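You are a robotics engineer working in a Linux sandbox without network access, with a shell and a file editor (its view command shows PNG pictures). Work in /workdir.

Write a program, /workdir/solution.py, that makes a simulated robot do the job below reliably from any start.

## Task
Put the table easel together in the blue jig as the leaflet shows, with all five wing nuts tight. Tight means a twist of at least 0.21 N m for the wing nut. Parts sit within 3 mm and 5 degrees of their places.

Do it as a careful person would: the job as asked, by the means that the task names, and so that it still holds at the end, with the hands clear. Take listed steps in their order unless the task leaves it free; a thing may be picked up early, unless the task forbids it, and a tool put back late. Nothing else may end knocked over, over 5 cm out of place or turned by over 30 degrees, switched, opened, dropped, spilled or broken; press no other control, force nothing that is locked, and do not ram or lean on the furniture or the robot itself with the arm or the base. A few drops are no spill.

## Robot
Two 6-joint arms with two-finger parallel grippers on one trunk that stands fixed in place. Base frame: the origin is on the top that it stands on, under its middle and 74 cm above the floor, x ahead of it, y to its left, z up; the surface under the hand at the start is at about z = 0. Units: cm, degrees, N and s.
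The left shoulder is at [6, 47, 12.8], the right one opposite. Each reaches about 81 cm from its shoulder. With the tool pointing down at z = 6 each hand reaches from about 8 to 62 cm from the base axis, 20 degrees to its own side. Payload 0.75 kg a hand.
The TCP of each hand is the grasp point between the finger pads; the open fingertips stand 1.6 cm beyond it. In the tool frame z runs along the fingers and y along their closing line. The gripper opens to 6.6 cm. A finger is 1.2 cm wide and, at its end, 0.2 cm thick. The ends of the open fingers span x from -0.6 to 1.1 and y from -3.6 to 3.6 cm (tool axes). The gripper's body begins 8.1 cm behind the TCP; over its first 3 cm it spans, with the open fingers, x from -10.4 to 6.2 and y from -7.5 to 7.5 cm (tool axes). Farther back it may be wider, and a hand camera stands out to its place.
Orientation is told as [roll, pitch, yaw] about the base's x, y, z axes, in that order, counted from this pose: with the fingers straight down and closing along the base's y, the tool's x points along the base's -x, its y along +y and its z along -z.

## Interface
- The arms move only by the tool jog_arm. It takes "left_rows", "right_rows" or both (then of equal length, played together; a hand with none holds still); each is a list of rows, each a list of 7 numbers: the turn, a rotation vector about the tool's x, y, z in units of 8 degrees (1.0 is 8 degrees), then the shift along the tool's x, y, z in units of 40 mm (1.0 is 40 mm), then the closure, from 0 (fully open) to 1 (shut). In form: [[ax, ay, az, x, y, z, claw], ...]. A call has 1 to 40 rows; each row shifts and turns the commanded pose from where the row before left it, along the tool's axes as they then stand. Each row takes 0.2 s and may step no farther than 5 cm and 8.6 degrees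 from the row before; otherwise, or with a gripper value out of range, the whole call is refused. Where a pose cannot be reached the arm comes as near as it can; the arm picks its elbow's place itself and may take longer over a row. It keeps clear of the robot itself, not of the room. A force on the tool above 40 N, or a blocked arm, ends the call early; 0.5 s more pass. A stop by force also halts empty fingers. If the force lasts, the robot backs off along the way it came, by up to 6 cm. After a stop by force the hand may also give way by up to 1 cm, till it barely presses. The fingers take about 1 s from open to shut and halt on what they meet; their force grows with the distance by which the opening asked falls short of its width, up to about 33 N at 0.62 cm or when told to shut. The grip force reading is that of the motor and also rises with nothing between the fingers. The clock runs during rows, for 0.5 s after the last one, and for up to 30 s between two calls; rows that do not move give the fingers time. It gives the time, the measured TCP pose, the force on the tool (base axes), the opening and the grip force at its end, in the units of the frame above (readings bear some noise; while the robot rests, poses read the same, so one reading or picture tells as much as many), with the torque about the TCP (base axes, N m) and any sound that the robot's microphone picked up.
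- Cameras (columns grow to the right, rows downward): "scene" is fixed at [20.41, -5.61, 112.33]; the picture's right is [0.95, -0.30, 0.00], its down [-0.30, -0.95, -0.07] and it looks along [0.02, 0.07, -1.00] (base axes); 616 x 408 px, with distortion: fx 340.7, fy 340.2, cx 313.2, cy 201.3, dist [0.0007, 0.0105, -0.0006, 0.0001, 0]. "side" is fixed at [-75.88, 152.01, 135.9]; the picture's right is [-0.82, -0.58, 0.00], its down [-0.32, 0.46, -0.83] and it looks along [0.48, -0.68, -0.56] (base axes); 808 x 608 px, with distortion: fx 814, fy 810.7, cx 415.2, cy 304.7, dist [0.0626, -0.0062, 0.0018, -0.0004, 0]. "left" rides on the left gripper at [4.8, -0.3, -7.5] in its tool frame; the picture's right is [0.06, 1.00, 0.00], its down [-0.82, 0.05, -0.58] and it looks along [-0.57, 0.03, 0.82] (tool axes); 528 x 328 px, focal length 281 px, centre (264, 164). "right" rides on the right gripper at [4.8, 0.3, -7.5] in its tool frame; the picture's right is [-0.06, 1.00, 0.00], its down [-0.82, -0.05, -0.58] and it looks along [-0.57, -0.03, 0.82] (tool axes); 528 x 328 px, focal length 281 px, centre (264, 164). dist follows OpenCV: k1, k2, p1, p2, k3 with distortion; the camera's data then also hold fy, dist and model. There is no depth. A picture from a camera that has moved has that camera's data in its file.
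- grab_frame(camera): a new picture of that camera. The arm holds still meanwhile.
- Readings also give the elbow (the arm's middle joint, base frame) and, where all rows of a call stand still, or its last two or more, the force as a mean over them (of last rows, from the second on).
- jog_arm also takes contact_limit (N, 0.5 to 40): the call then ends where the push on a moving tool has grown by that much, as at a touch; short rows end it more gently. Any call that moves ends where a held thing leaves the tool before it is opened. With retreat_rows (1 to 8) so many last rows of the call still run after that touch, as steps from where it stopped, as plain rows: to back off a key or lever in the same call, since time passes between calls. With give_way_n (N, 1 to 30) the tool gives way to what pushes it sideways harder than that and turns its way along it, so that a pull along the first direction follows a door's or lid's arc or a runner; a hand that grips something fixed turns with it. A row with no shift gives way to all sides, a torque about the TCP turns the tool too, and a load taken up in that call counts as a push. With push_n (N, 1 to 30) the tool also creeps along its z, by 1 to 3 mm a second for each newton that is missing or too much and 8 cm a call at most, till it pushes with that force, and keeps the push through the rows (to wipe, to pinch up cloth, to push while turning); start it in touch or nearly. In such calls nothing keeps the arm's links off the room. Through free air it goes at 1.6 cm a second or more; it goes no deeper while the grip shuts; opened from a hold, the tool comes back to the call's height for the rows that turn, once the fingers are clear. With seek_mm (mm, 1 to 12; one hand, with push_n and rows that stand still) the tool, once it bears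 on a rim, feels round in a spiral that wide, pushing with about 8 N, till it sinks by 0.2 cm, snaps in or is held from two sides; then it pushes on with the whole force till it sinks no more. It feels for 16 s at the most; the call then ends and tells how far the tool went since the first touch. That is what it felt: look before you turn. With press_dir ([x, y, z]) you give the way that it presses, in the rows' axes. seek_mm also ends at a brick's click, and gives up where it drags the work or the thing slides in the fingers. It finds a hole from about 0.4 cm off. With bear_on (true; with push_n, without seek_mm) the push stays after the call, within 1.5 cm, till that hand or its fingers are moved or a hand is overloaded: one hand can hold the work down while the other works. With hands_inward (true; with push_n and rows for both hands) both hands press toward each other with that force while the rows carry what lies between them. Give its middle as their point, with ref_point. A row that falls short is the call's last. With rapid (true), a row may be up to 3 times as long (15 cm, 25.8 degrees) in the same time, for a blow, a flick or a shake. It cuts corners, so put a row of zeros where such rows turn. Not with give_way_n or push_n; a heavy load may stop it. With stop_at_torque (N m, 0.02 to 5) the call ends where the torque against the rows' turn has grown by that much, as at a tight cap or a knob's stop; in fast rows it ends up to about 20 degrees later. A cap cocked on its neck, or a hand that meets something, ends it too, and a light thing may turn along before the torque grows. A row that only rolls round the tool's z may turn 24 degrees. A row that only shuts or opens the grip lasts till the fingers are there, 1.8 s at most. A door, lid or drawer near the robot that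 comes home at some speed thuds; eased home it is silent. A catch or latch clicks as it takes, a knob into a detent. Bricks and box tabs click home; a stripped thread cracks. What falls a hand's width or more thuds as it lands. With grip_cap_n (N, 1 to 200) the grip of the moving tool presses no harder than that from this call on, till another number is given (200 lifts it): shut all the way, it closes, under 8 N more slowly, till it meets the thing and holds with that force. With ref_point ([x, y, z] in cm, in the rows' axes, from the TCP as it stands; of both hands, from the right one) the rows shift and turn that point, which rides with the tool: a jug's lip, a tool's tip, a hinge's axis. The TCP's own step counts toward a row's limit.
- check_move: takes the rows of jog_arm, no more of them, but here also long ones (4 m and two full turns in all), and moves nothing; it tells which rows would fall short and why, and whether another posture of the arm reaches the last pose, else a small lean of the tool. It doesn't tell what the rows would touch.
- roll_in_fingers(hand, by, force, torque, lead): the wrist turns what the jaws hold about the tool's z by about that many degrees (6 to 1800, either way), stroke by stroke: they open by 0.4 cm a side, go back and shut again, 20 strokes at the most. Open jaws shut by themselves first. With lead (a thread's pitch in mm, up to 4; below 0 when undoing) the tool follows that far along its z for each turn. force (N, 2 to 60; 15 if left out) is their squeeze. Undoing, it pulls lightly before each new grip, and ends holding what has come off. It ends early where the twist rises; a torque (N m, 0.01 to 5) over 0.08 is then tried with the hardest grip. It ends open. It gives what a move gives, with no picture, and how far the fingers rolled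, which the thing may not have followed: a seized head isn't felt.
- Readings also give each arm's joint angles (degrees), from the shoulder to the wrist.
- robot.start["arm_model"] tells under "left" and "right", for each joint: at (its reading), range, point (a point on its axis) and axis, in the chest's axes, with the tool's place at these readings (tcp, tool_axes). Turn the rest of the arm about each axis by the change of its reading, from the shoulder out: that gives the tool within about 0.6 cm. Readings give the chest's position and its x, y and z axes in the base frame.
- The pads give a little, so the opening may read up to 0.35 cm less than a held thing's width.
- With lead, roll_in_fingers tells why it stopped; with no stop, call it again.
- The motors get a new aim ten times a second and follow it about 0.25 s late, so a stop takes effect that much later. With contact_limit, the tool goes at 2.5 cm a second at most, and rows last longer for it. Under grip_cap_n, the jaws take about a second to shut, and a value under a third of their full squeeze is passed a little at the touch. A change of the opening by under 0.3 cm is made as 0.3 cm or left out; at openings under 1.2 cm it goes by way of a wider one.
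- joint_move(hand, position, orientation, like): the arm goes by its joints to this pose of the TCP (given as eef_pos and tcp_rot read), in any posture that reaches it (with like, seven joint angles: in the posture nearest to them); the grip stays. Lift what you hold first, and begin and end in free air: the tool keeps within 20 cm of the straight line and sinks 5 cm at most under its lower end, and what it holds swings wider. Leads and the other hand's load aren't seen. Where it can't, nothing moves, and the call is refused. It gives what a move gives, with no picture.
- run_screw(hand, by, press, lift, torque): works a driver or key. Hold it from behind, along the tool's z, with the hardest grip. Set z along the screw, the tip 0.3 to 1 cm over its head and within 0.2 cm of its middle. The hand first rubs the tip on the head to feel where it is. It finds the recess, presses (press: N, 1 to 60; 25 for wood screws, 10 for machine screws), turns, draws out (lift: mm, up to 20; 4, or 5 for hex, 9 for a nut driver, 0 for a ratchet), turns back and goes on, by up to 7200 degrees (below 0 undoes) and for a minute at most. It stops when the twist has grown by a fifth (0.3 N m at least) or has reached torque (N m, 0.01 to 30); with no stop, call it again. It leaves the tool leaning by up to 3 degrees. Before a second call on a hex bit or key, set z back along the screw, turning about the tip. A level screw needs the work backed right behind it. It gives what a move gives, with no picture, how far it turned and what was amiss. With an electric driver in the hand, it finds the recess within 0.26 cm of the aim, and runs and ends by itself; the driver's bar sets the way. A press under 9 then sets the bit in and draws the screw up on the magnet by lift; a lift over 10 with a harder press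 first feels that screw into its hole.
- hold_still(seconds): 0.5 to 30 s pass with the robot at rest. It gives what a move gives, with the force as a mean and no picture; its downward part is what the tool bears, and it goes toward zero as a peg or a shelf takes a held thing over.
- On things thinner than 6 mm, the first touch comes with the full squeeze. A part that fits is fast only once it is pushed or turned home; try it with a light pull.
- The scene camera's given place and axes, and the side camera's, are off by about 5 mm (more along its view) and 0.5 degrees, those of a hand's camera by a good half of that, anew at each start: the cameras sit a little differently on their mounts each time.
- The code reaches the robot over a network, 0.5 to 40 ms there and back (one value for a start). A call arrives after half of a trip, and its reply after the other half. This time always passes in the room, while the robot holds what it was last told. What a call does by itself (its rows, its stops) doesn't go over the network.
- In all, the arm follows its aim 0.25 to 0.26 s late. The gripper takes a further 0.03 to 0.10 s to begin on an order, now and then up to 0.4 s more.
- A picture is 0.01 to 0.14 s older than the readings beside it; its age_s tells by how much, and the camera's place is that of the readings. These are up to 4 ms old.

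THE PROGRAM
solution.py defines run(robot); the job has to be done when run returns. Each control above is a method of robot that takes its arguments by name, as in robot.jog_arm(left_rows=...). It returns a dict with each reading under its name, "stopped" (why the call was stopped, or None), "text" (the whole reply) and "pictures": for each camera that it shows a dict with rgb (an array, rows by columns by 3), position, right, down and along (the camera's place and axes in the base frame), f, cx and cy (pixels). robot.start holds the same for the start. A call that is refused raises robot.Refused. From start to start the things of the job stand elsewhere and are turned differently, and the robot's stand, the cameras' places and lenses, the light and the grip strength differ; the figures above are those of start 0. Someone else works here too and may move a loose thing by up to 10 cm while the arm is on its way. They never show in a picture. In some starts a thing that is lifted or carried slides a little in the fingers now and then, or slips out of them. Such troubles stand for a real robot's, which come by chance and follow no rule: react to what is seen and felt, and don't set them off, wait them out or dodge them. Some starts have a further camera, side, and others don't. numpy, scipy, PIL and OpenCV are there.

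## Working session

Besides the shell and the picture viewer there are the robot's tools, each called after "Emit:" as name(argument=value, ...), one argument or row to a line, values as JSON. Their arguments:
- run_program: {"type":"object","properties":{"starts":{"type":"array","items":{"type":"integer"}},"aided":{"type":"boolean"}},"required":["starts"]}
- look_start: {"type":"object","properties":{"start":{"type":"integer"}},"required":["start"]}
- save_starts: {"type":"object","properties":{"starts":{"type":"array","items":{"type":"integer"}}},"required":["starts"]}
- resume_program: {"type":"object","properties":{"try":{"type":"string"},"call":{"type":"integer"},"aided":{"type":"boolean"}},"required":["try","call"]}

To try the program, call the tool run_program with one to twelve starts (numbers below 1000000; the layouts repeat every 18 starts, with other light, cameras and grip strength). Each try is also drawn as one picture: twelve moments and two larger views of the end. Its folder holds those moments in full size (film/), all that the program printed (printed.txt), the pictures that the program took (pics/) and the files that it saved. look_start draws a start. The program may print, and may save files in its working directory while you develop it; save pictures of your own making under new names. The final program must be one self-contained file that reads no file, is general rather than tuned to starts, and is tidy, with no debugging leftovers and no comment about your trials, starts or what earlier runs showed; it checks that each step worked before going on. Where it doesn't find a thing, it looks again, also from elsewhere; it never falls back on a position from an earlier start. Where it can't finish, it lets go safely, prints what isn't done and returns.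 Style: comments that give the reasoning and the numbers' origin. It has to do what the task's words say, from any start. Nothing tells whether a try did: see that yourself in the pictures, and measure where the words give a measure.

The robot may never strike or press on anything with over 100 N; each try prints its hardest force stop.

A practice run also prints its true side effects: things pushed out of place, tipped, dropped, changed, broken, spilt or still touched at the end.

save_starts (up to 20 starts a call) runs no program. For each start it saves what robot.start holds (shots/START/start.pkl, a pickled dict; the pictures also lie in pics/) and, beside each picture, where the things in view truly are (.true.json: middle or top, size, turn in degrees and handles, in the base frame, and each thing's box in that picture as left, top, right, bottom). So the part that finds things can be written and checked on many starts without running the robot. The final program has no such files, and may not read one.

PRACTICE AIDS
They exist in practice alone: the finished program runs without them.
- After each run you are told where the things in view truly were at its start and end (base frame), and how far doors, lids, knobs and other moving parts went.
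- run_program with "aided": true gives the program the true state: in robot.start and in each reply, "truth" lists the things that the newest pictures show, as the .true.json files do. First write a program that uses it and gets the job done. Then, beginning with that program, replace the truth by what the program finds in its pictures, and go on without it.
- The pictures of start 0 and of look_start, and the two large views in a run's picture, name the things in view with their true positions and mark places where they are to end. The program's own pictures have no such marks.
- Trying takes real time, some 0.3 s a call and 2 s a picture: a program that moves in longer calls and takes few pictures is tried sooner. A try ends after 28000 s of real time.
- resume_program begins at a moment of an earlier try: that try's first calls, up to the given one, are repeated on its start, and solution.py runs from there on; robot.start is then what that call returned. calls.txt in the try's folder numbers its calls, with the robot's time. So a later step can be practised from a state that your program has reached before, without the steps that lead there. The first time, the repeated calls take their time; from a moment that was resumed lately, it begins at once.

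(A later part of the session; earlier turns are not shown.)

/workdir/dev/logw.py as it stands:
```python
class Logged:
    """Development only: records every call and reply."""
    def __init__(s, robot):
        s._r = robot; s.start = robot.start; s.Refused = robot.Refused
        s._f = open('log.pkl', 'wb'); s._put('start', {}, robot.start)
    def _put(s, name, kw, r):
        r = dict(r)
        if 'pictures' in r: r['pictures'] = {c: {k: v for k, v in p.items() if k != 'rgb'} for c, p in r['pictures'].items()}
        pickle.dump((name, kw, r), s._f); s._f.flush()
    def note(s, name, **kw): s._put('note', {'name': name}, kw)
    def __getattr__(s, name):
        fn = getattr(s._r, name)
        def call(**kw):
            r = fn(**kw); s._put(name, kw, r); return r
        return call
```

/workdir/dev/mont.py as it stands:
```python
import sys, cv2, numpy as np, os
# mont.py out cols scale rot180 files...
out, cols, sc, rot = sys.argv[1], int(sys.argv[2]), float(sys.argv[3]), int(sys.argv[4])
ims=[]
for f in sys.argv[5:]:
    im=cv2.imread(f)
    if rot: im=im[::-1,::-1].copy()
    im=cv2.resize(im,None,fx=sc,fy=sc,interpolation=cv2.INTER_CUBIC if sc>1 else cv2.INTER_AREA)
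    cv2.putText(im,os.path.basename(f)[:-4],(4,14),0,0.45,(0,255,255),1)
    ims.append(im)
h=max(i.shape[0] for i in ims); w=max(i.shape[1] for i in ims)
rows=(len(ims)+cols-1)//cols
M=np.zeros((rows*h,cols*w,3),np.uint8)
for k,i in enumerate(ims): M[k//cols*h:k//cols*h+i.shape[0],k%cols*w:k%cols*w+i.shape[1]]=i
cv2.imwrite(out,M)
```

```bash
cd /workdir; head -48 runs/004_start11/printed.txt | cut -c1-220; ls runs/004_start11/pics/*.png | wc -l; cat > dev/rl.py <<'EOF'
import pickle, glob, os, cv2, numpy as np
def load(run):
    d = run if os.path.isdir(run) else sorted(glob.glob(f'/workdir/runs/{int(run):03d}_*'))[0]
    out=[]; f=open(d+'/log.pkl','rb')
    while True:
        try: out.append(pickle.load(f))
        except EOFError: break
    files=[x for x in sorted(glob.glob(d+'/pics/*.png'), key=lambda x:int(os.path.basename(x).split('_')[0])) if not os.path.basename(x).startswith('000')]
    k=0; last=None
    for name,kw,r in out:
        if 'clock' in r: last=r
        if name=='grab_frame':
            r['file']=files[k]; k+=1; r['last']=last
    return out
def pics(run):
    res=[]
    for name,kw,r in load(run):
        if name=='grab_frame':
            p=dict(r['pictures'][kw['camera']]); p['side']=kw['camera']; p['file']=r['file']; p['last']=r['last']; p['truth']=r.get('truth')
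            p['id']=int(os.path.basename(r['file']).split('_')[0])
            res.append(p)
    return res
def rgb(p): return cv2.imread(p['file'])[...,::-1].copy()
EOF
python3 - <<'EOF'
import sys; sys.path.insert(0,'dev')
import rl
for n,kw,r in rl.load('4'):
    if r.get('stopped') or 'stops so far' in r.get('text',''):
        print(r['text']); print(r['stopped']); break
EOF
```

```text
l cmd [32.23 28.86 25.27] [  0.  20. -30.] err [ 0.1  -0.48 -0.22] [-0.6  0.3  0. ] F [9.3, -6.8, 3.3]  2.4
l cmd [32.38 29.   23.27] [ 0. 20.  0.] err [ 0.17 -0.07 -0.28] [-0.2  0.3 -0.2] F [9.4, -5.8, 2.8]  3.8
l cmd [32.   28.62 23.27] [  0.  20. -90.] err [ 0.09  0.03 -0.25] [-0.2  0.5  0.4] F [7.5, -7.4, 2.9]  7.0
l cmd [41.   22.72  7.5 ] [  0.  10. -90.] err [-0.36  0.2   0.31] [-0.3  0.2  0.1] F [-7.5, 6.1, 0.2]  8.9
l cmd [40.37 23.23  7.5 ] [  0.   0. -20.] err [-0.12 -0.05 -0.46] [ 0.   0.6 -0.7] F [9.9, -7.3, -1.3]  11.3
l cmd [41.26 33.91  7.5 ] [  0.  10. -20.] err [ 0.1  -0.09 -0.45] [-0.8  0.1  0.3] F [8.6, -2.6, -3.1]  12.7
l cmd [23.   33.72  7.5 ] [  0.  10. -90.] err [ 0.24 -0.24 -0.04] [-0.5 -0.   0.6] F [5.4, -5.6, 0.1]  15.1
l cmd [23.   22.72  7.5 ] [  0.  10. -90.] err [-0.1   0.17  0.25] [-0.4 -0.6 -0.1] F [-3.5, 5.3, -1.5]  16.5
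l cmd [20.77  7.63  9.5 ] [  0.   0. -70.] err [-0.14  0.15  0.16] [-0.2 -0.5 -0.6] F [-1.7, 8.1, -0.7]  18.3
l cmd [39.57  5.51  9.5 ] [  0.   0. -50.] err [-0.4   0.24  0.34] [-0.3 -0.4 -0.3] F [-8.9, 11.4, -1.9]  20.3
l cmd [26.54  5.99 21.12] [  0.   0. -60.] err [ 0.03 -0.11 -0.51] [ 0.2  0.  -0. ] F [6.7, -12.1, 3.0]  22.1
l cmd [30. 30. 25.] [  0.   0. -30.] err [ 0.07  0.19 -0.22] [-0.8 -0.1 -0. ] F [6.6, -5.3, 3.6]  24.4
r cmd [ 33.27 -31.    25.27] [ 0. 20.  0.] err [-0.   -0.19  0.15] [ 0.4 -0.8 -0.1] F [-2.1, -1.5, -1.5]  25.6
r cmd [ 33.14 -30.77  25.27] [ 0. 20. 60.] err [ 0.24  0.13 -0.34] [-0.4  0.8 -0.5] F [8.6, 5.6, 4.5]  27.8
r cmd [ 41.72 -37.     9.5 ] [0. 0. 0.] err [0.13 0.14 0.49] [ 0.4 -0.4  0.3] F [1.2, 1.0, 3.4]  30.0
r cmd [ 41.9  -37.26   9.5 ] [ 0.  0. 70.] err [-0.02  0.15  0.13] [ 0.3 -0.   0. ] F [-4.4, 0.1, 0.8]  32.3
r cmd [ 39.72 -31.5    9.5 ] [0. 0. 0.] err [-0.08 -0.09 -0.22] [0.2 0.2 0.2] F [1.7, 0.3, -0.3]  34.7
r cmd [ 32.72 -37.     9.5 ] [0. 0. 0.] err [ 0.15  0.05 -0.06] [ 0.2  0.3 -0. ] F [7.6, 3.5, -1.2]  35.9
r cmd [ 32.9  -37.26   9.5 ] [ 0.  0. 70.] err [-0.01  0.1  -0.09] [ 0.3  0.2 -0.1] F [2.3, 0.5, 0.8]  38.3
r cmd [ 26.29 -37.42   9.5 ] [  0.   0. -40.] err [0.33 0.08 0.01] [0.3 0.  0.5] F [6.1, 3.3, -0.4]  41.7
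r cmd [ 17.29 -35.88   9.5 ] [ 0.  0. 40.] err [ 2.12 -0.62 -0.31] [ -0.4  -0.1 -18.1] F [7.2, 0.6, -2.0] stopped in row 11 (right hand): the arm was blocked (upper arm on something outside); the commanded pose is now th
r cmd [ 17.55 -35.98   9.5 ] [  0.   0. 100.] err [ 2.07 -0.67 -0.35] [ -0.5  -0.2 -18.3] F [1.0, 1.7, -1.5]  46.5
r cmd [ 35.   -27.23  13.07] [ 0.  0. 90.] err [ 3.5  -6.49 -0.65] [ -0.4   0.2 -17.9] F [-6.7, -2.2, -2.2]  48.5
r cmd [ 24.94 -25.    10.31] [0. 0. 0.] err [ 5.23 -3.53 -0.64] [ -0.8   0.4 -17.9] F [8.4, 6.2, -0.3]  51.4
r cmd [ 38.94 -25.    10.31] [0. 0. 0.] err [ 4.26 -7.81 -0.53] [ -0.4   0.3 -18.4] F [-8.1, -2.6, -1.2]  53.0
unreachable [30.77062291 -1.6        24.26675377] [ 0. 20.  0.]
r cmd [25.14 -1.6  17.43] [0. 0. 0.] err [12.02 -4.75 -0.78] [ -0.8   0.1 -17.9] F [-9.5, -11.8, -3.9]  55.6
r cmd [23.53 -1.6  12.33] [  0. -15.   0.] err [12.13 -4.16 -1.78] [ -1.9   0.9 -17.9] F [8.1, 13.6, 0.8]  56.6
unreachable [30.69135929 -1.40864071 24.26675377] [ 0. 20. 45.]
r cmd [26.71 -5.39 17.43] [ 0.  0. 45.] err [11.17 -5.   -1.76] [ -1.9   0.6 -18.3] F [-1.1, -1.3, -4.8]  58.5
r cmd [25.57 -6.53 12.33] [  0. -15.  45.] err [10.7  -4.48 -1.35] [ -2.    0.9 -17.9] F [7.7, 9.9, -2.1]  59.5
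unreachable [30.5        -1.32937709 24.26675377] [ 0. 20. 90.]
r cmd [30.5  -6.96 17.43] [ 0.  0. 90.] err [10.34 -6.17 -0.6 ] [ -0.8   0.1 -18.4] F [-9.4, -8.9, -2.9]  61.3
r cmd [30.5  -8.57 12.33] [  0. -15.  90.] err [ 9.88 -6.05 -1.38] [ -2.1   0.9 -18.1] F [9.2, 7.7, -1.2]  62.3
r cmd [39.33 -8.    9.5 ] [0. 0. 0.] err [ 9.53 -8.82 -0.67] [ -0.6   0.4 -17.8] F [-11.1, -8.5, -2.1]  65.3
r cmd [40.   -8.67  9.5 ] [ 0.  0. 90.] err [ 9.46 -8.98 -0.96] [ -0.8   0.3 -18.3] F [6.8, 5.8, 2.2]  68.3
r cmd [ 20.33 -11.     9.5 ] [0. 0. 0.] err [ 9.89 -2.77 -1.24] [ -1.6   0.4 -17.8] F [6.2, 9.5, -0.5]  71.3
r cmd [ 21.   -11.67   9.5 ] [ 0.  0. 90.] err [ 9.51 -2.97 -1.2 ] [ -1.5   0.6 -18.2] F [6.6, 7.8, -1.2]  74.3
r cmd [30. -5. 15.] [0. 0. 0.] err [11.06 -6.17 -0.7 ] [ -1.    0.3 -17.7] F [-8.3, -8.9, -2.0]  77.2
r cmd [30.1 -5.  15. ] [0. 0. 0.] err [11.   -6.15 -0.7 ] [ -0.9   0.1 -17.8] F [-3.4, -2.2, 0.3]  78.0
r cmd [30.2 -5.  15. ] [0. 0. 0.] err [10.98 -6.2  -0.72] [ -0.8   0.1 -18. ] F [-6.1, -5.5, 0.3]  78.7
r cmd [30.3 -5.  15. ] [0. 0. 0.] err [10.89 -6.2  -0.72] [ -0.8   0.1 -18. ] F [-6.0, -5.4, -0.4]  79.5
r cmd [30.4 -5.  15. ] [0. 0. 0.] err [10.98 -6.36 -0.71] [ -0.8   0.1 -18.2] F [-8.2, -7.9, -0.8]  80.2
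r cmd [30.3 -5.  15. ] [0. 0. 0.] err [11.11 -6.33 -0.67] [ -0.7   0.1 -18.2] F [-10.2, -10.7, -4.4]  81.0
r cmd [30.2 -5.  15. ] [0. 0. 0.] err [11.22 -6.32 -0.67] [ -0.7   0.  -18.2] F [-8.7, -9.4, -3.5]  81.7
r cmd [30.1 -5.  15. ] [0. 0. 0.] err [11.25 -6.26 -0.68] [ -0.7   0.  -18.1] F [-0.8, -2.2, 2.0]  82.5
r cmd [30. -5. 15.] [0. 0. 0.] err [11.33 -6.22 -0.71] [ -0.7   0.  -18.1] F [4.6, 4.2, 3.3]  83.2
r cmd [29.9 -5.  15. ] [0. 0. 0.] err [11.32 -6.16 -0.74] [ -0.8   0.1 -18.1] F [4.5, 4.2, 3.0]  83.9
41
clock: 44.3
left_eef_pos: [29.89, 30.28, 24.78]
left_tcp_rot: [-0.7, -0.4, -30.0]
left_force: [0.6, -0.6, 2.2]
left_ft_torque: [0.19, 0.18, 0.01]
left_opening: 6.6
left_grip_force: 0.1
left_joint angles: [34.5, -13.0, 0.0, 100.3, 0.7, 92.3, 4.5]
left_elbow: [5.2, 47.49, 43.39]
right_eef_pos: [19.41, -36.5, 9.19]
right_tcp_rot: [-0.4, 0.1, 21.9]
right_force: [7.2, 0.6, -2.0]
right_ft_torque: [-0.05, 0.08, 0.01]
right_opening: 6.6
right_grip_force: 0.1
right_joint angles: [38.4, -30.6, 0.0, 145.2, -0.4, 65.7, 16.7]
right_elbow: [-1.88, -53.31, 41.69]
right joints allow a turn about the tool's z of: [150.0, -190.0]
the right upper arm leant on something, up to 48 N
chest position: [-0.0, 0.0, 12.8]
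chest axes: [[1.0, 0.0, -0.0001], [0.0, 1.0, 0.0], [0.0001, 0.0, 1.0]]
hardest press of base, trunk or arm so far: 47 N
stops so far: 1
stopped in row 11 (right hand): the arm was blocked (upper arm on something outside); the commanded pose is now the measured one
stopped in row 11 (right hand): the arm was blocked (upper arm on something outside); the commanded pose is now the measured one
```

```bash
cd /workdir; F=($(ls runs/004_start11/pics/*.png | grep -v /000_)); python3 dev/mont.py v/a.png 3 1.15 1 ${F[@]:0:11};  python3 dev/mont.py v/b.png 3 1.15 1 ${F[@]:11:12}; python3 dev/mont.py v/c.png 3 1.15 1 ${F[@]:23:15}
```

```text
(no output)
```

View /workdir/v/a.png

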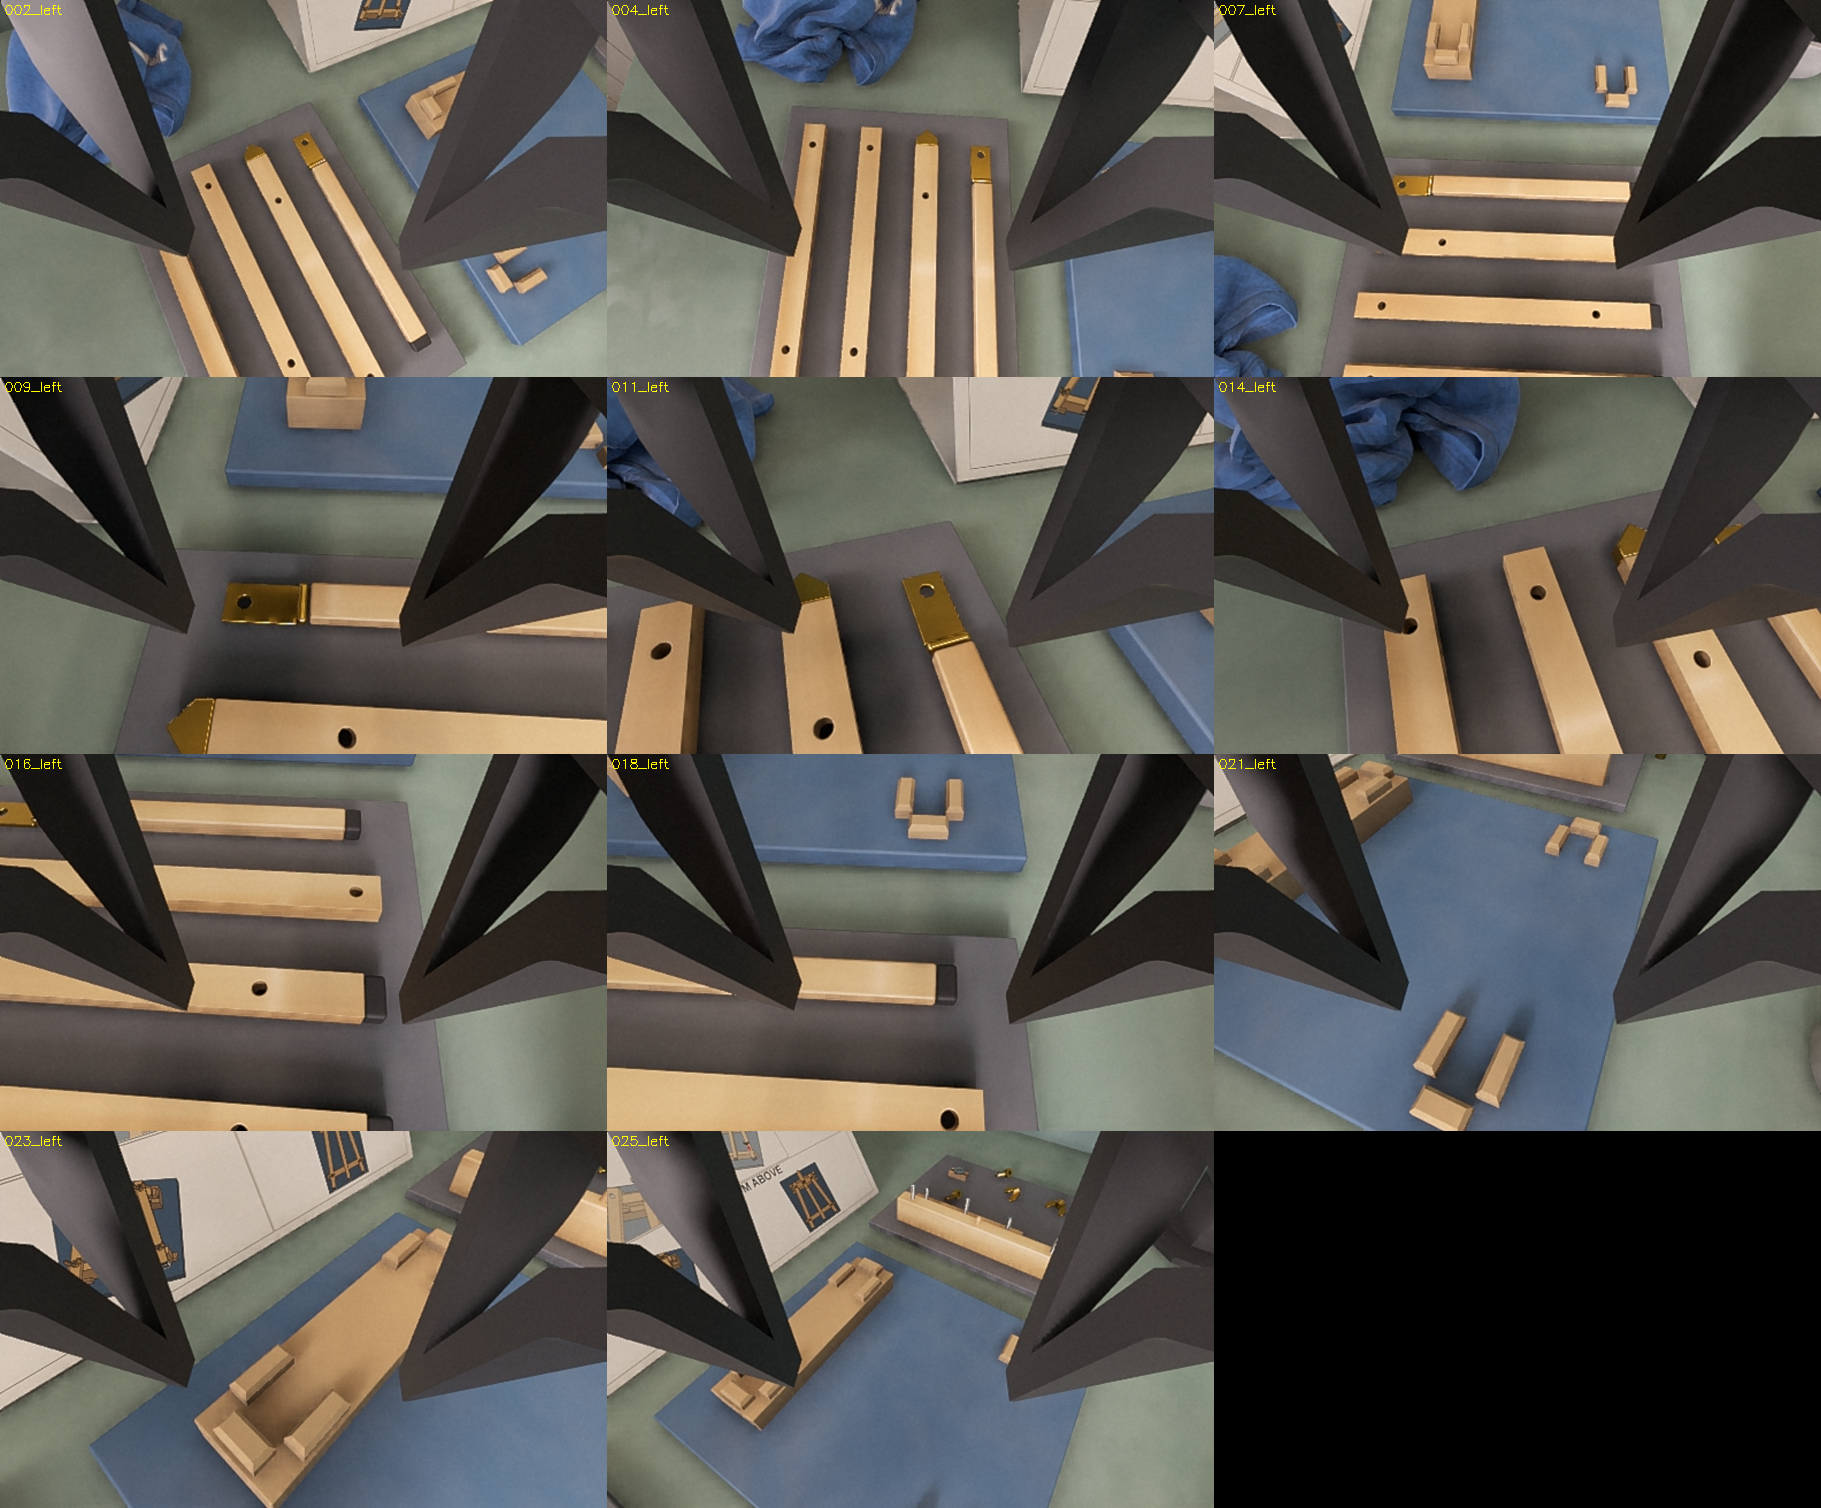

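View /workdir/v/b.png

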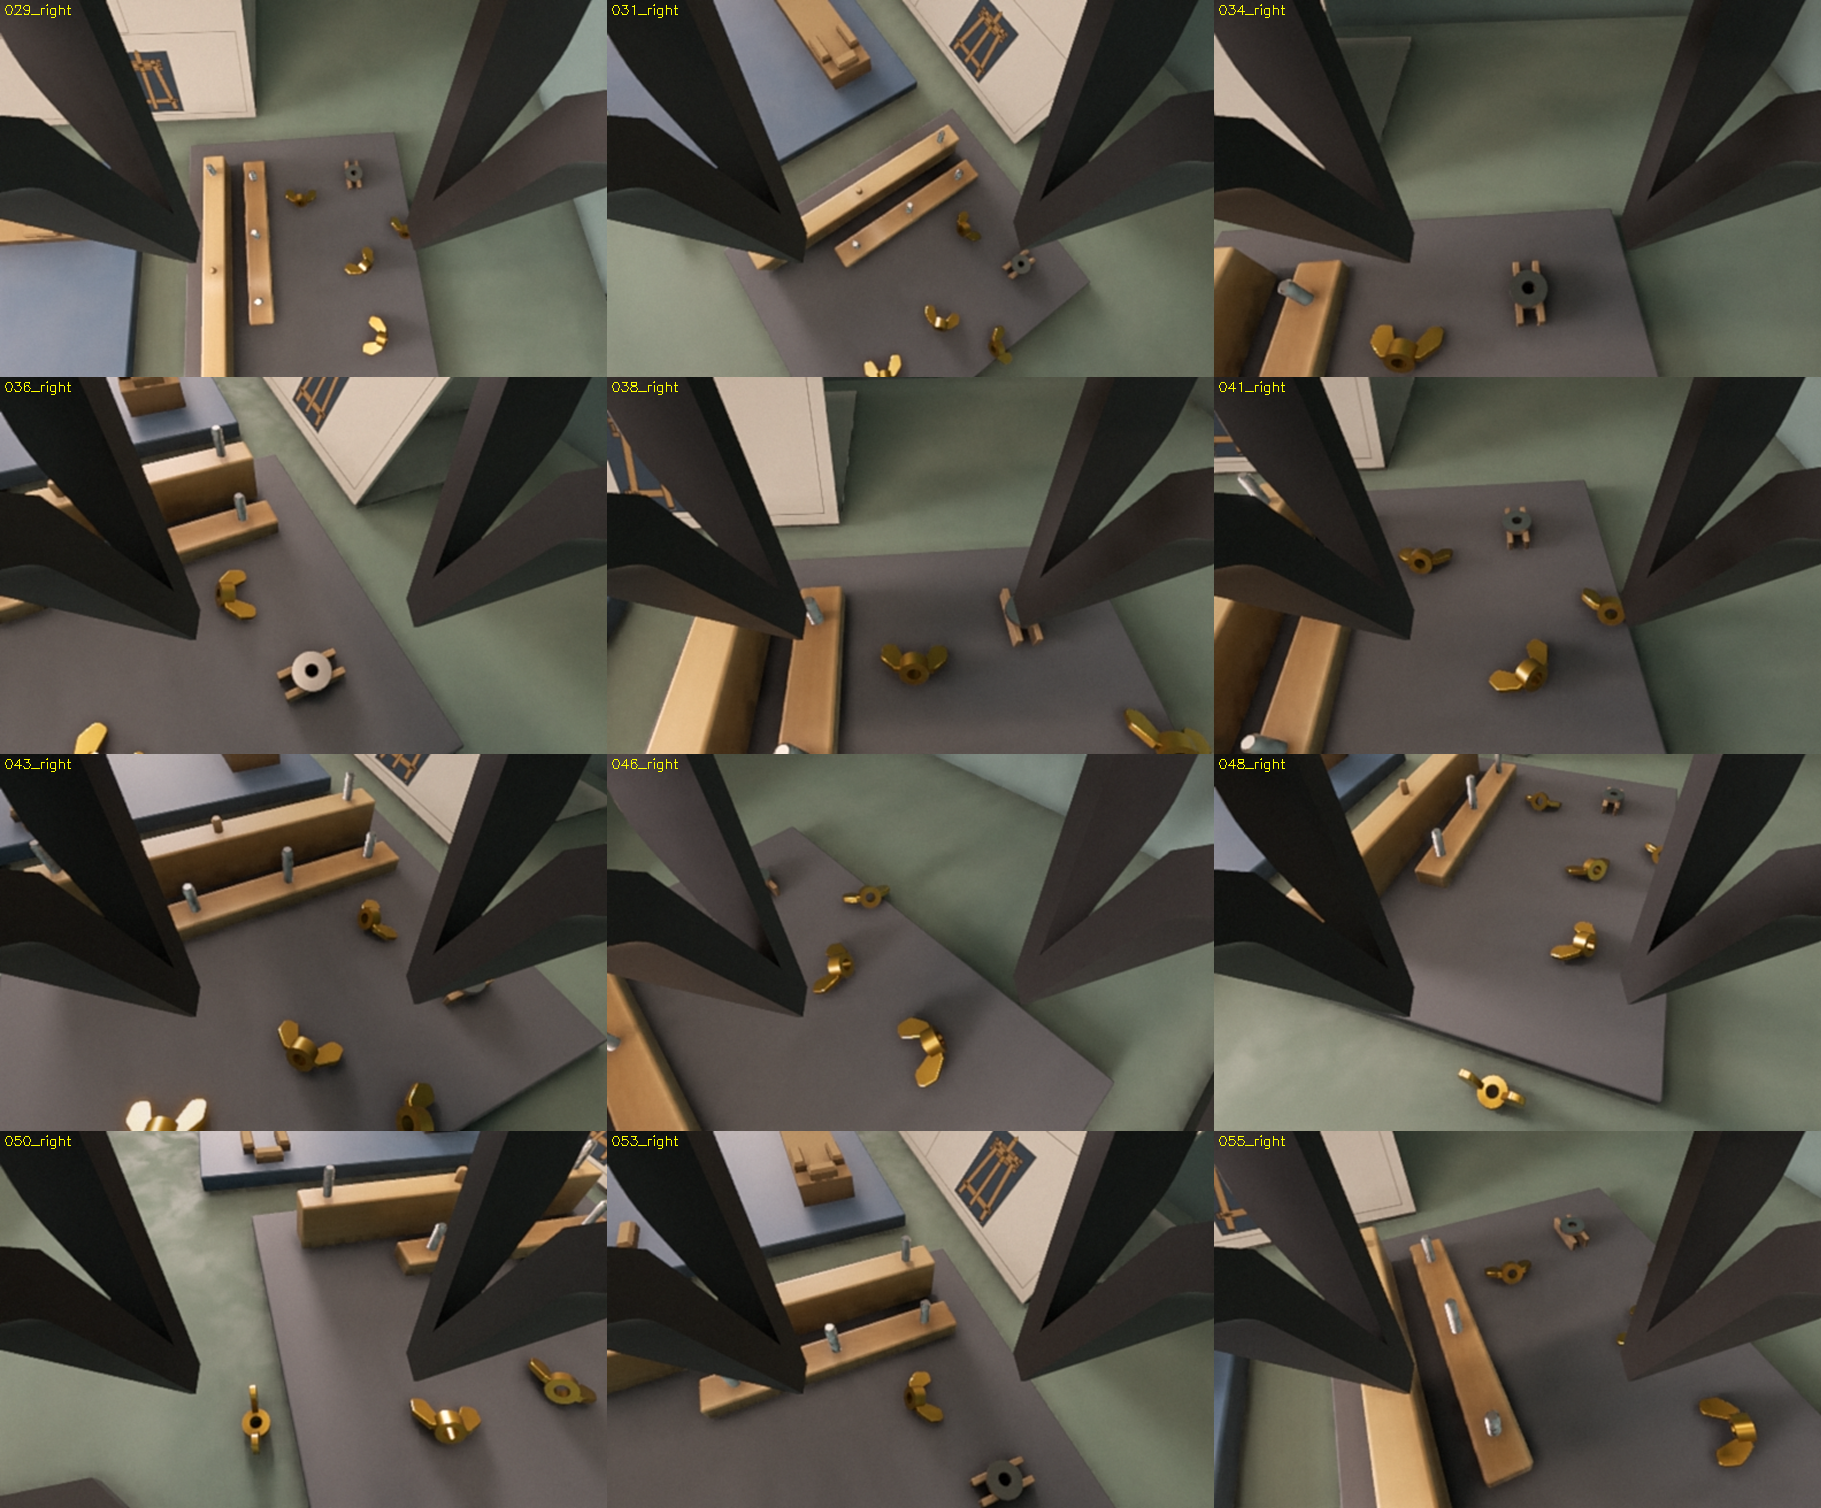

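```bash
cd /workdir; F=($(ls runs/004_start11/pics/*.png | grep -v /000_)); echo ${#F[@]}; python3 dev/mont.py v/c.png 4 0.85 1 ${F[@]:24:13}; python3 - <<'EOF'
import cv2, numpy as np
def crop(f,x0,y0,w,h,s):
    im=cv2.imread('runs/004_start11/pics/'+f+'.png')[::-1,::-1]
    return cv2.resize(im[y0:y0+h,x0:x0+w],None,fx=s,fy=s,interpolation=cv2.INTER_CUBIC)
a=[crop('034_right',125,268,80,60,5),crop('046_right',235,218,80,60,5),crop('048_right',200,262,80,60,5),crop('050_right',185,222,80,60,5),
crop('050_right',345,222,80,60,5),crop('050_right',445,185,80,60,5),crop('036_right',230,226,80,60,5),crop('043_right',215,68,80,60,5)]
cv2.imwrite('v/a.png',np.vstack([np.hstack(a[:4]),np.hstack(a[4:])]))
EOF
```

```text
37
```

View /workdir/v/c.png

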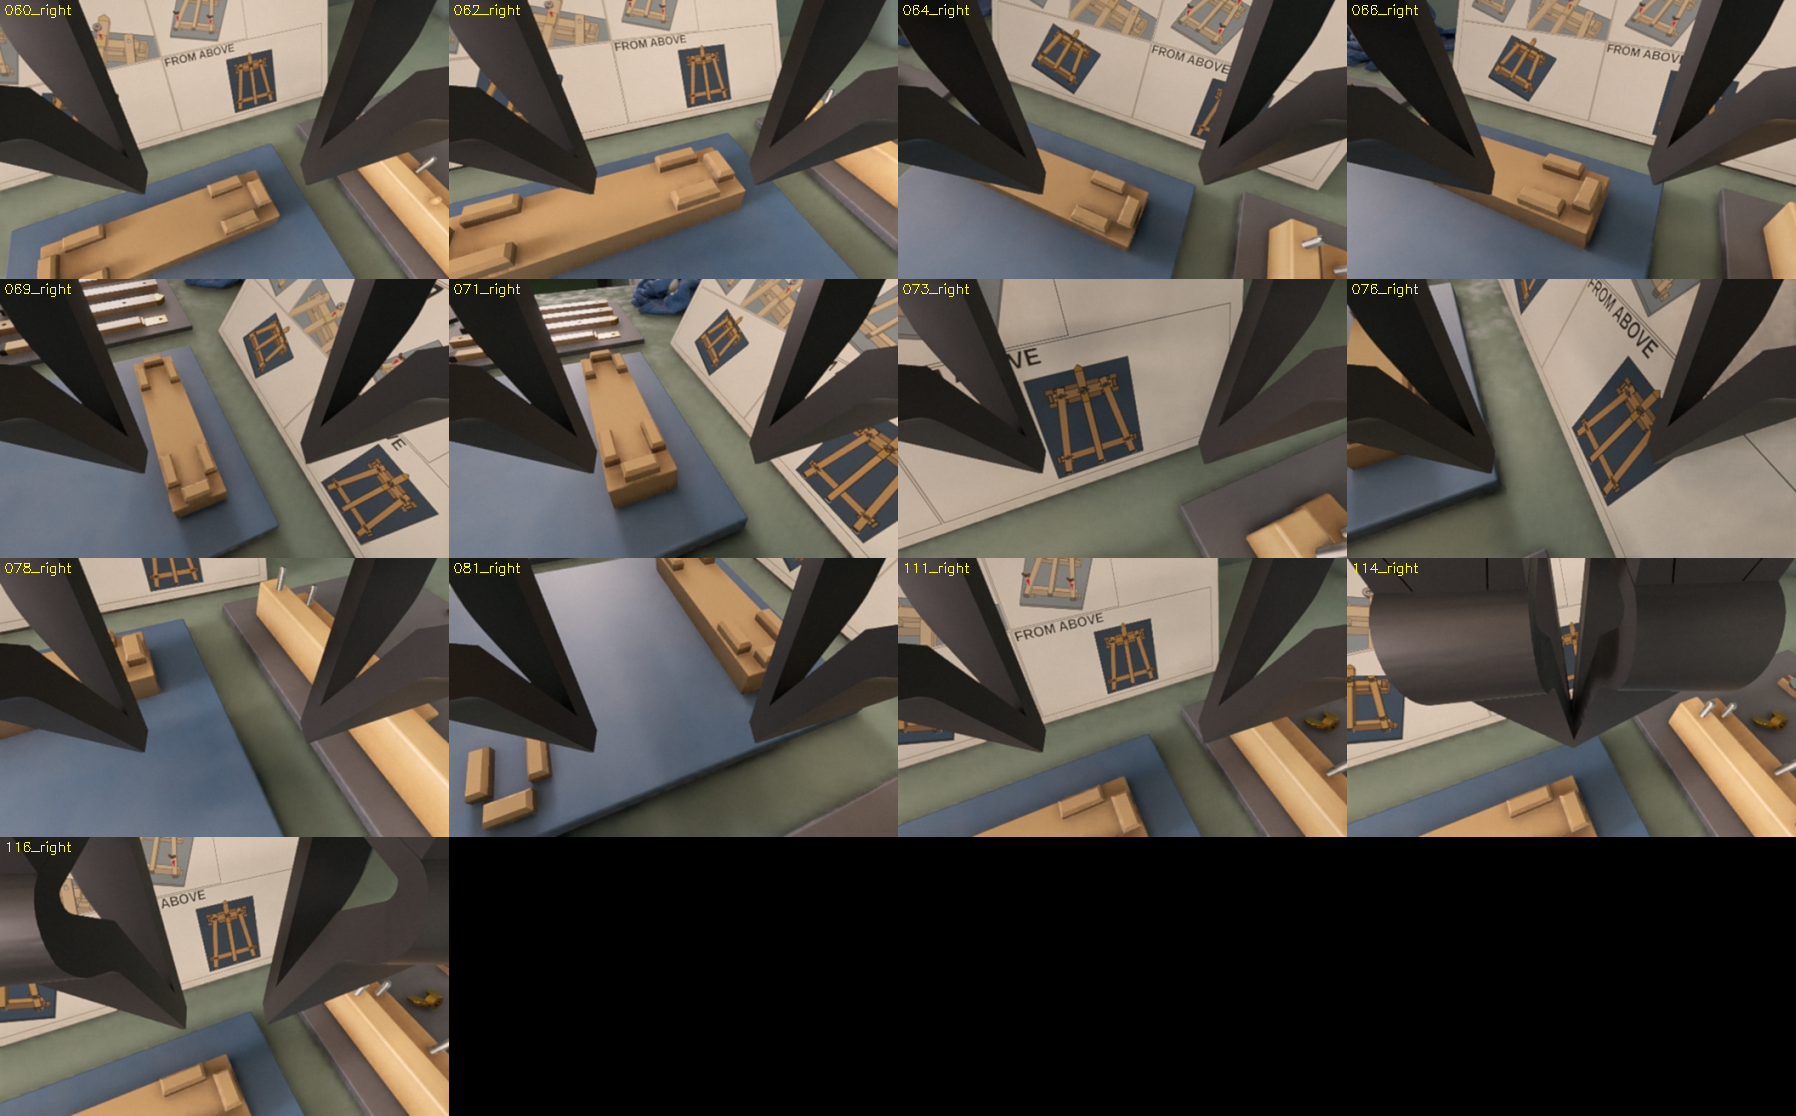

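View /workdir/v/a.png

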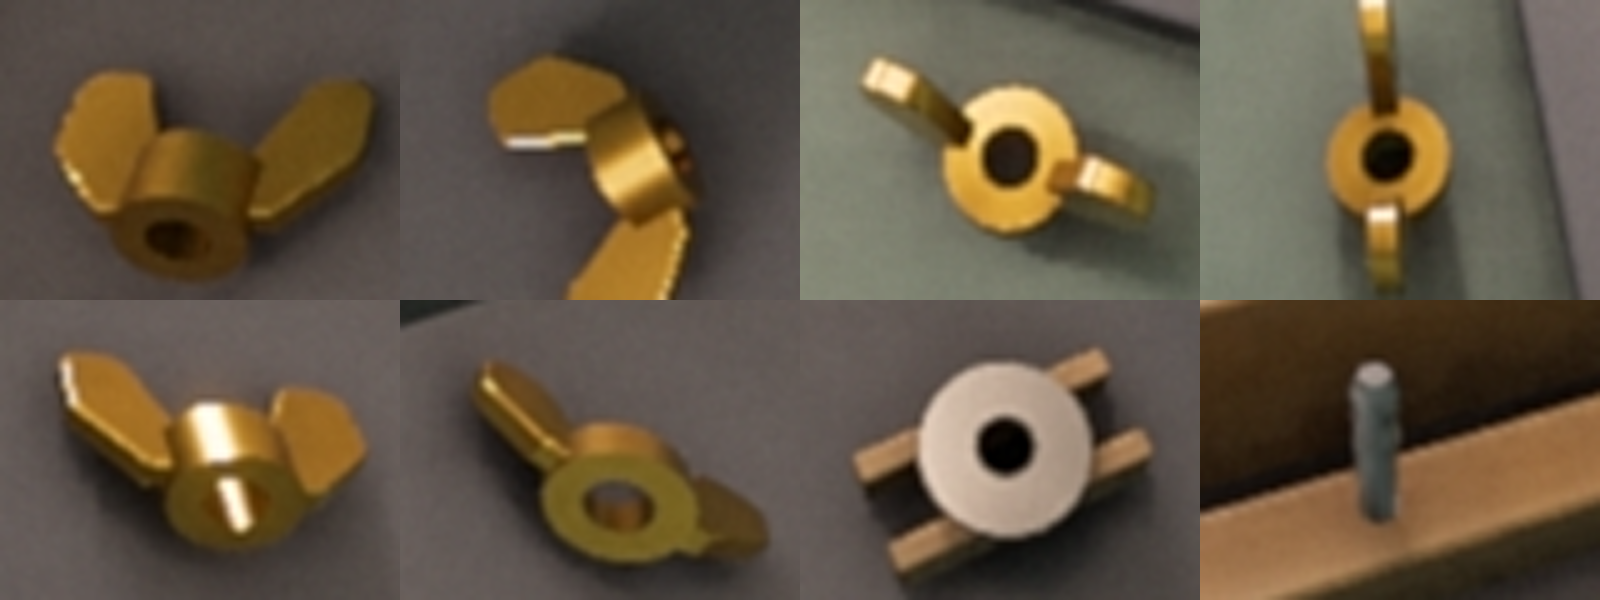

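```bash
cd /workdir
cat > dev/geo.py <<'EOF'
import numpy as np, cv2
from scipy.spatial import ConvexHull
from scipy.spatial.transform import Rotation as Rot
def pose(p=(0,0,0), R=np.eye(3)):
    T=np.eye(4); T[:3,:3]=R; T[:3,3]=p; return T
def inv(T): return pose(-T[:3,:3].T@T[:3,3], T[:3,:3].T)
def app(T,P): return np.asarray(P)@T[:3,:3].T+T[:3,3]
def rotv(v): return Rot.from_rotvec(v).as_matrix()
def flat(x,y,z,yaw): return pose((x,y,z),rotv([0,0,np.radians(yaw)]))
class Solid:
    def __init__(s, pts, kind, step=0.35):
        pts=np.array(pts,float); h=ConvexHull(pts); s.kind=kind
        s.V=pts[h.vertices]
        s.planes=h.equations[np.unique(np.round(h.equations,4)+0.0,axis=0,return_index=True)[1]]
        rows=[]
        for f,(tri,nb) in enumerate(zip(h.simplices,h.neighbors)):
            for k in range(3):
                n1,n2=h.equations[f,:3],h.equations[nb[k],:3]
                if nb[k]<f or n1@n2>0.9999: continue
                a,b=pts[tri[(k+1)%3]],pts[tri[(k+2)%3]]; L=np.linalg.norm(b-a); n=max(1,round(L/step))
                rows+=[[*(a+(b-a)*(i+.5)/n),*((b-a)/L),*n1,*n2,n1@n2>0.9] for i in range(n)]
        s.E=np.array(rows,float)
def box(x0,x1,y0,y1,z0,z1): return [(x,y,z) for x in (x0,x1) for y in (y0,y1) for z in (z0,z1)]
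def disc(x,y,z,r,n=20): return [(x+r*np.cos(a),y+r*np.sin(a),z) for a in np.arange(n)*2*np.pi/n]
def ring(x,y,z,r,up=1,n=12):
    a=np.arange(n)*2*np.pi/n; c,s,o=np.cos(a),np.sin(a),np.zeros(n)
    return np.stack([x+r*c,y+r*s,z+o,-s,c,o,o,o,up+o,o,o,up+o,o],1)
class Shape:
    def __init__(s, solids, rings=()):
        s.solids=solids; s.E=np.vstack([x.E for x in solids]+list(rings))
        s.owner=np.concatenate([np.full(len(x.E),i) for i,x in enumerate(solids)]+[np.full(len(r),-1) for r in rings])
    def hides(s,c,P,eps=0.03):
        """points P hidden from the eye c (own frame)"""
        out=np.zeros(len(P),bool); d=P-c; L=np.linalg.norm(d,axis=1)
        for x in s.solids:
            den=d@x.planes[:,:3].T; num=-(x.planes[:,:3]@c+x.planes[:,3]+0.004)
            with np.errstate(divide='ignore',invalid='ignore'): t=num/den
            t0=np.where(den<0,t,0).max(1); t1=np.where(den>=0,t,1).min(1)
            out|=(np.minimum(t1,1)-t0)*L>eps
        return out
    def edges(s,c):
        E=s.E; v=c-E[:,:3]; v/=np.linalg.norm(v,axis=1)[:,None]
        a,b=(v*E[:,6:9]).sum(1),(v*E[:,9:12]).sum(1)
        sil=(a>0)!=(b>0)
        return np.flatnonzero(np.where(E[:,12]>0,sil,(a>0)|(b>0))),sil
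class Cam:
    def __init__(s,p,rgb):
        R=np.stack([p['right'],p['down'],p['along']],1); u,_,v=np.linalg.svd(R)
        s.T=pose(p['position'],u@v); s.T0=s.T.copy(); s.f=p['f']; s.c=np.array([p['cx'],p['cy']])-0.5; s.rgb=rgb
        s.g=cv2.GaussianBlur(np.sqrt(rgb.astype(np.float32)*255),(0,0),0.6)
    def proj(s,P):
        Q=app(inv(s.T),P); return Q[...,:2]/np.maximum(Q[...,2:],0.1)*s.f+s.c
    def ray(s,uv):
        uv=np.asarray(uv,float); return np.concatenate([(uv-s.c)/s.f,np.ones(uv.shape[:-1]+(1,))],-1)@s.T[:3,:3].T
    def hit(s,uv,z):
        d=s.ray(uv); return s.T[:3,3]+d*((z-s.T[2,3])/d[...,2:])
def ortho(cam,x0,x1,y0,y1,z,k):
    X,Y=np.meshgrid(np.arange(x1,x0,-1/k),np.arange(y1,y0,-1/k),indexing='ij')
    uv=cam.proj(np.stack([X,Y,X*0+z],-1)).astype(np.float32)
    return cv2.remap(cam.rgb,uv[...,0],uv[...,1],cv2.INTER_CUBIC)
EOF
python3 - <<'EOF'
import cv2, numpy as np
def crop(f,x0,y0,w,h,s):
    im=cv2.imread('runs/004_start11/pics/'+f+'.png')
    o=cv2.resize(im[y0:y0+h,x0:x0+w],None,fx=s,fy=s,interpolation=cv2.INTER_CUBIC)
    for x in range((x0+19)//20*20,x0+w,20): cv2.line(o,(int((x-x0+.5)*s),0),(int((x-x0+.5)*s),8),(0,255,255)); cv2.putText(o,str(x),(int((x-x0)*s)-10,20),0,.35,(0,255,255))
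    for y in range((y0+19)//20*20,y0+h,20): cv2.line(o,(0,int((y-y0+.5)*s)),(8,int((y-y0+.5)*s)),(0,255,255)); cv2.putText(o,str(y),(10,int((y-y0)*s)+4),0,.35,(0,255,255))
    return o
cv2.imwrite('v/a.png',np.hstack([crop('023_left',130,0,330,270,2.6),crop('021_left',130,0,330,270,2.6)]))
EOF
```

```text
(no output)
```

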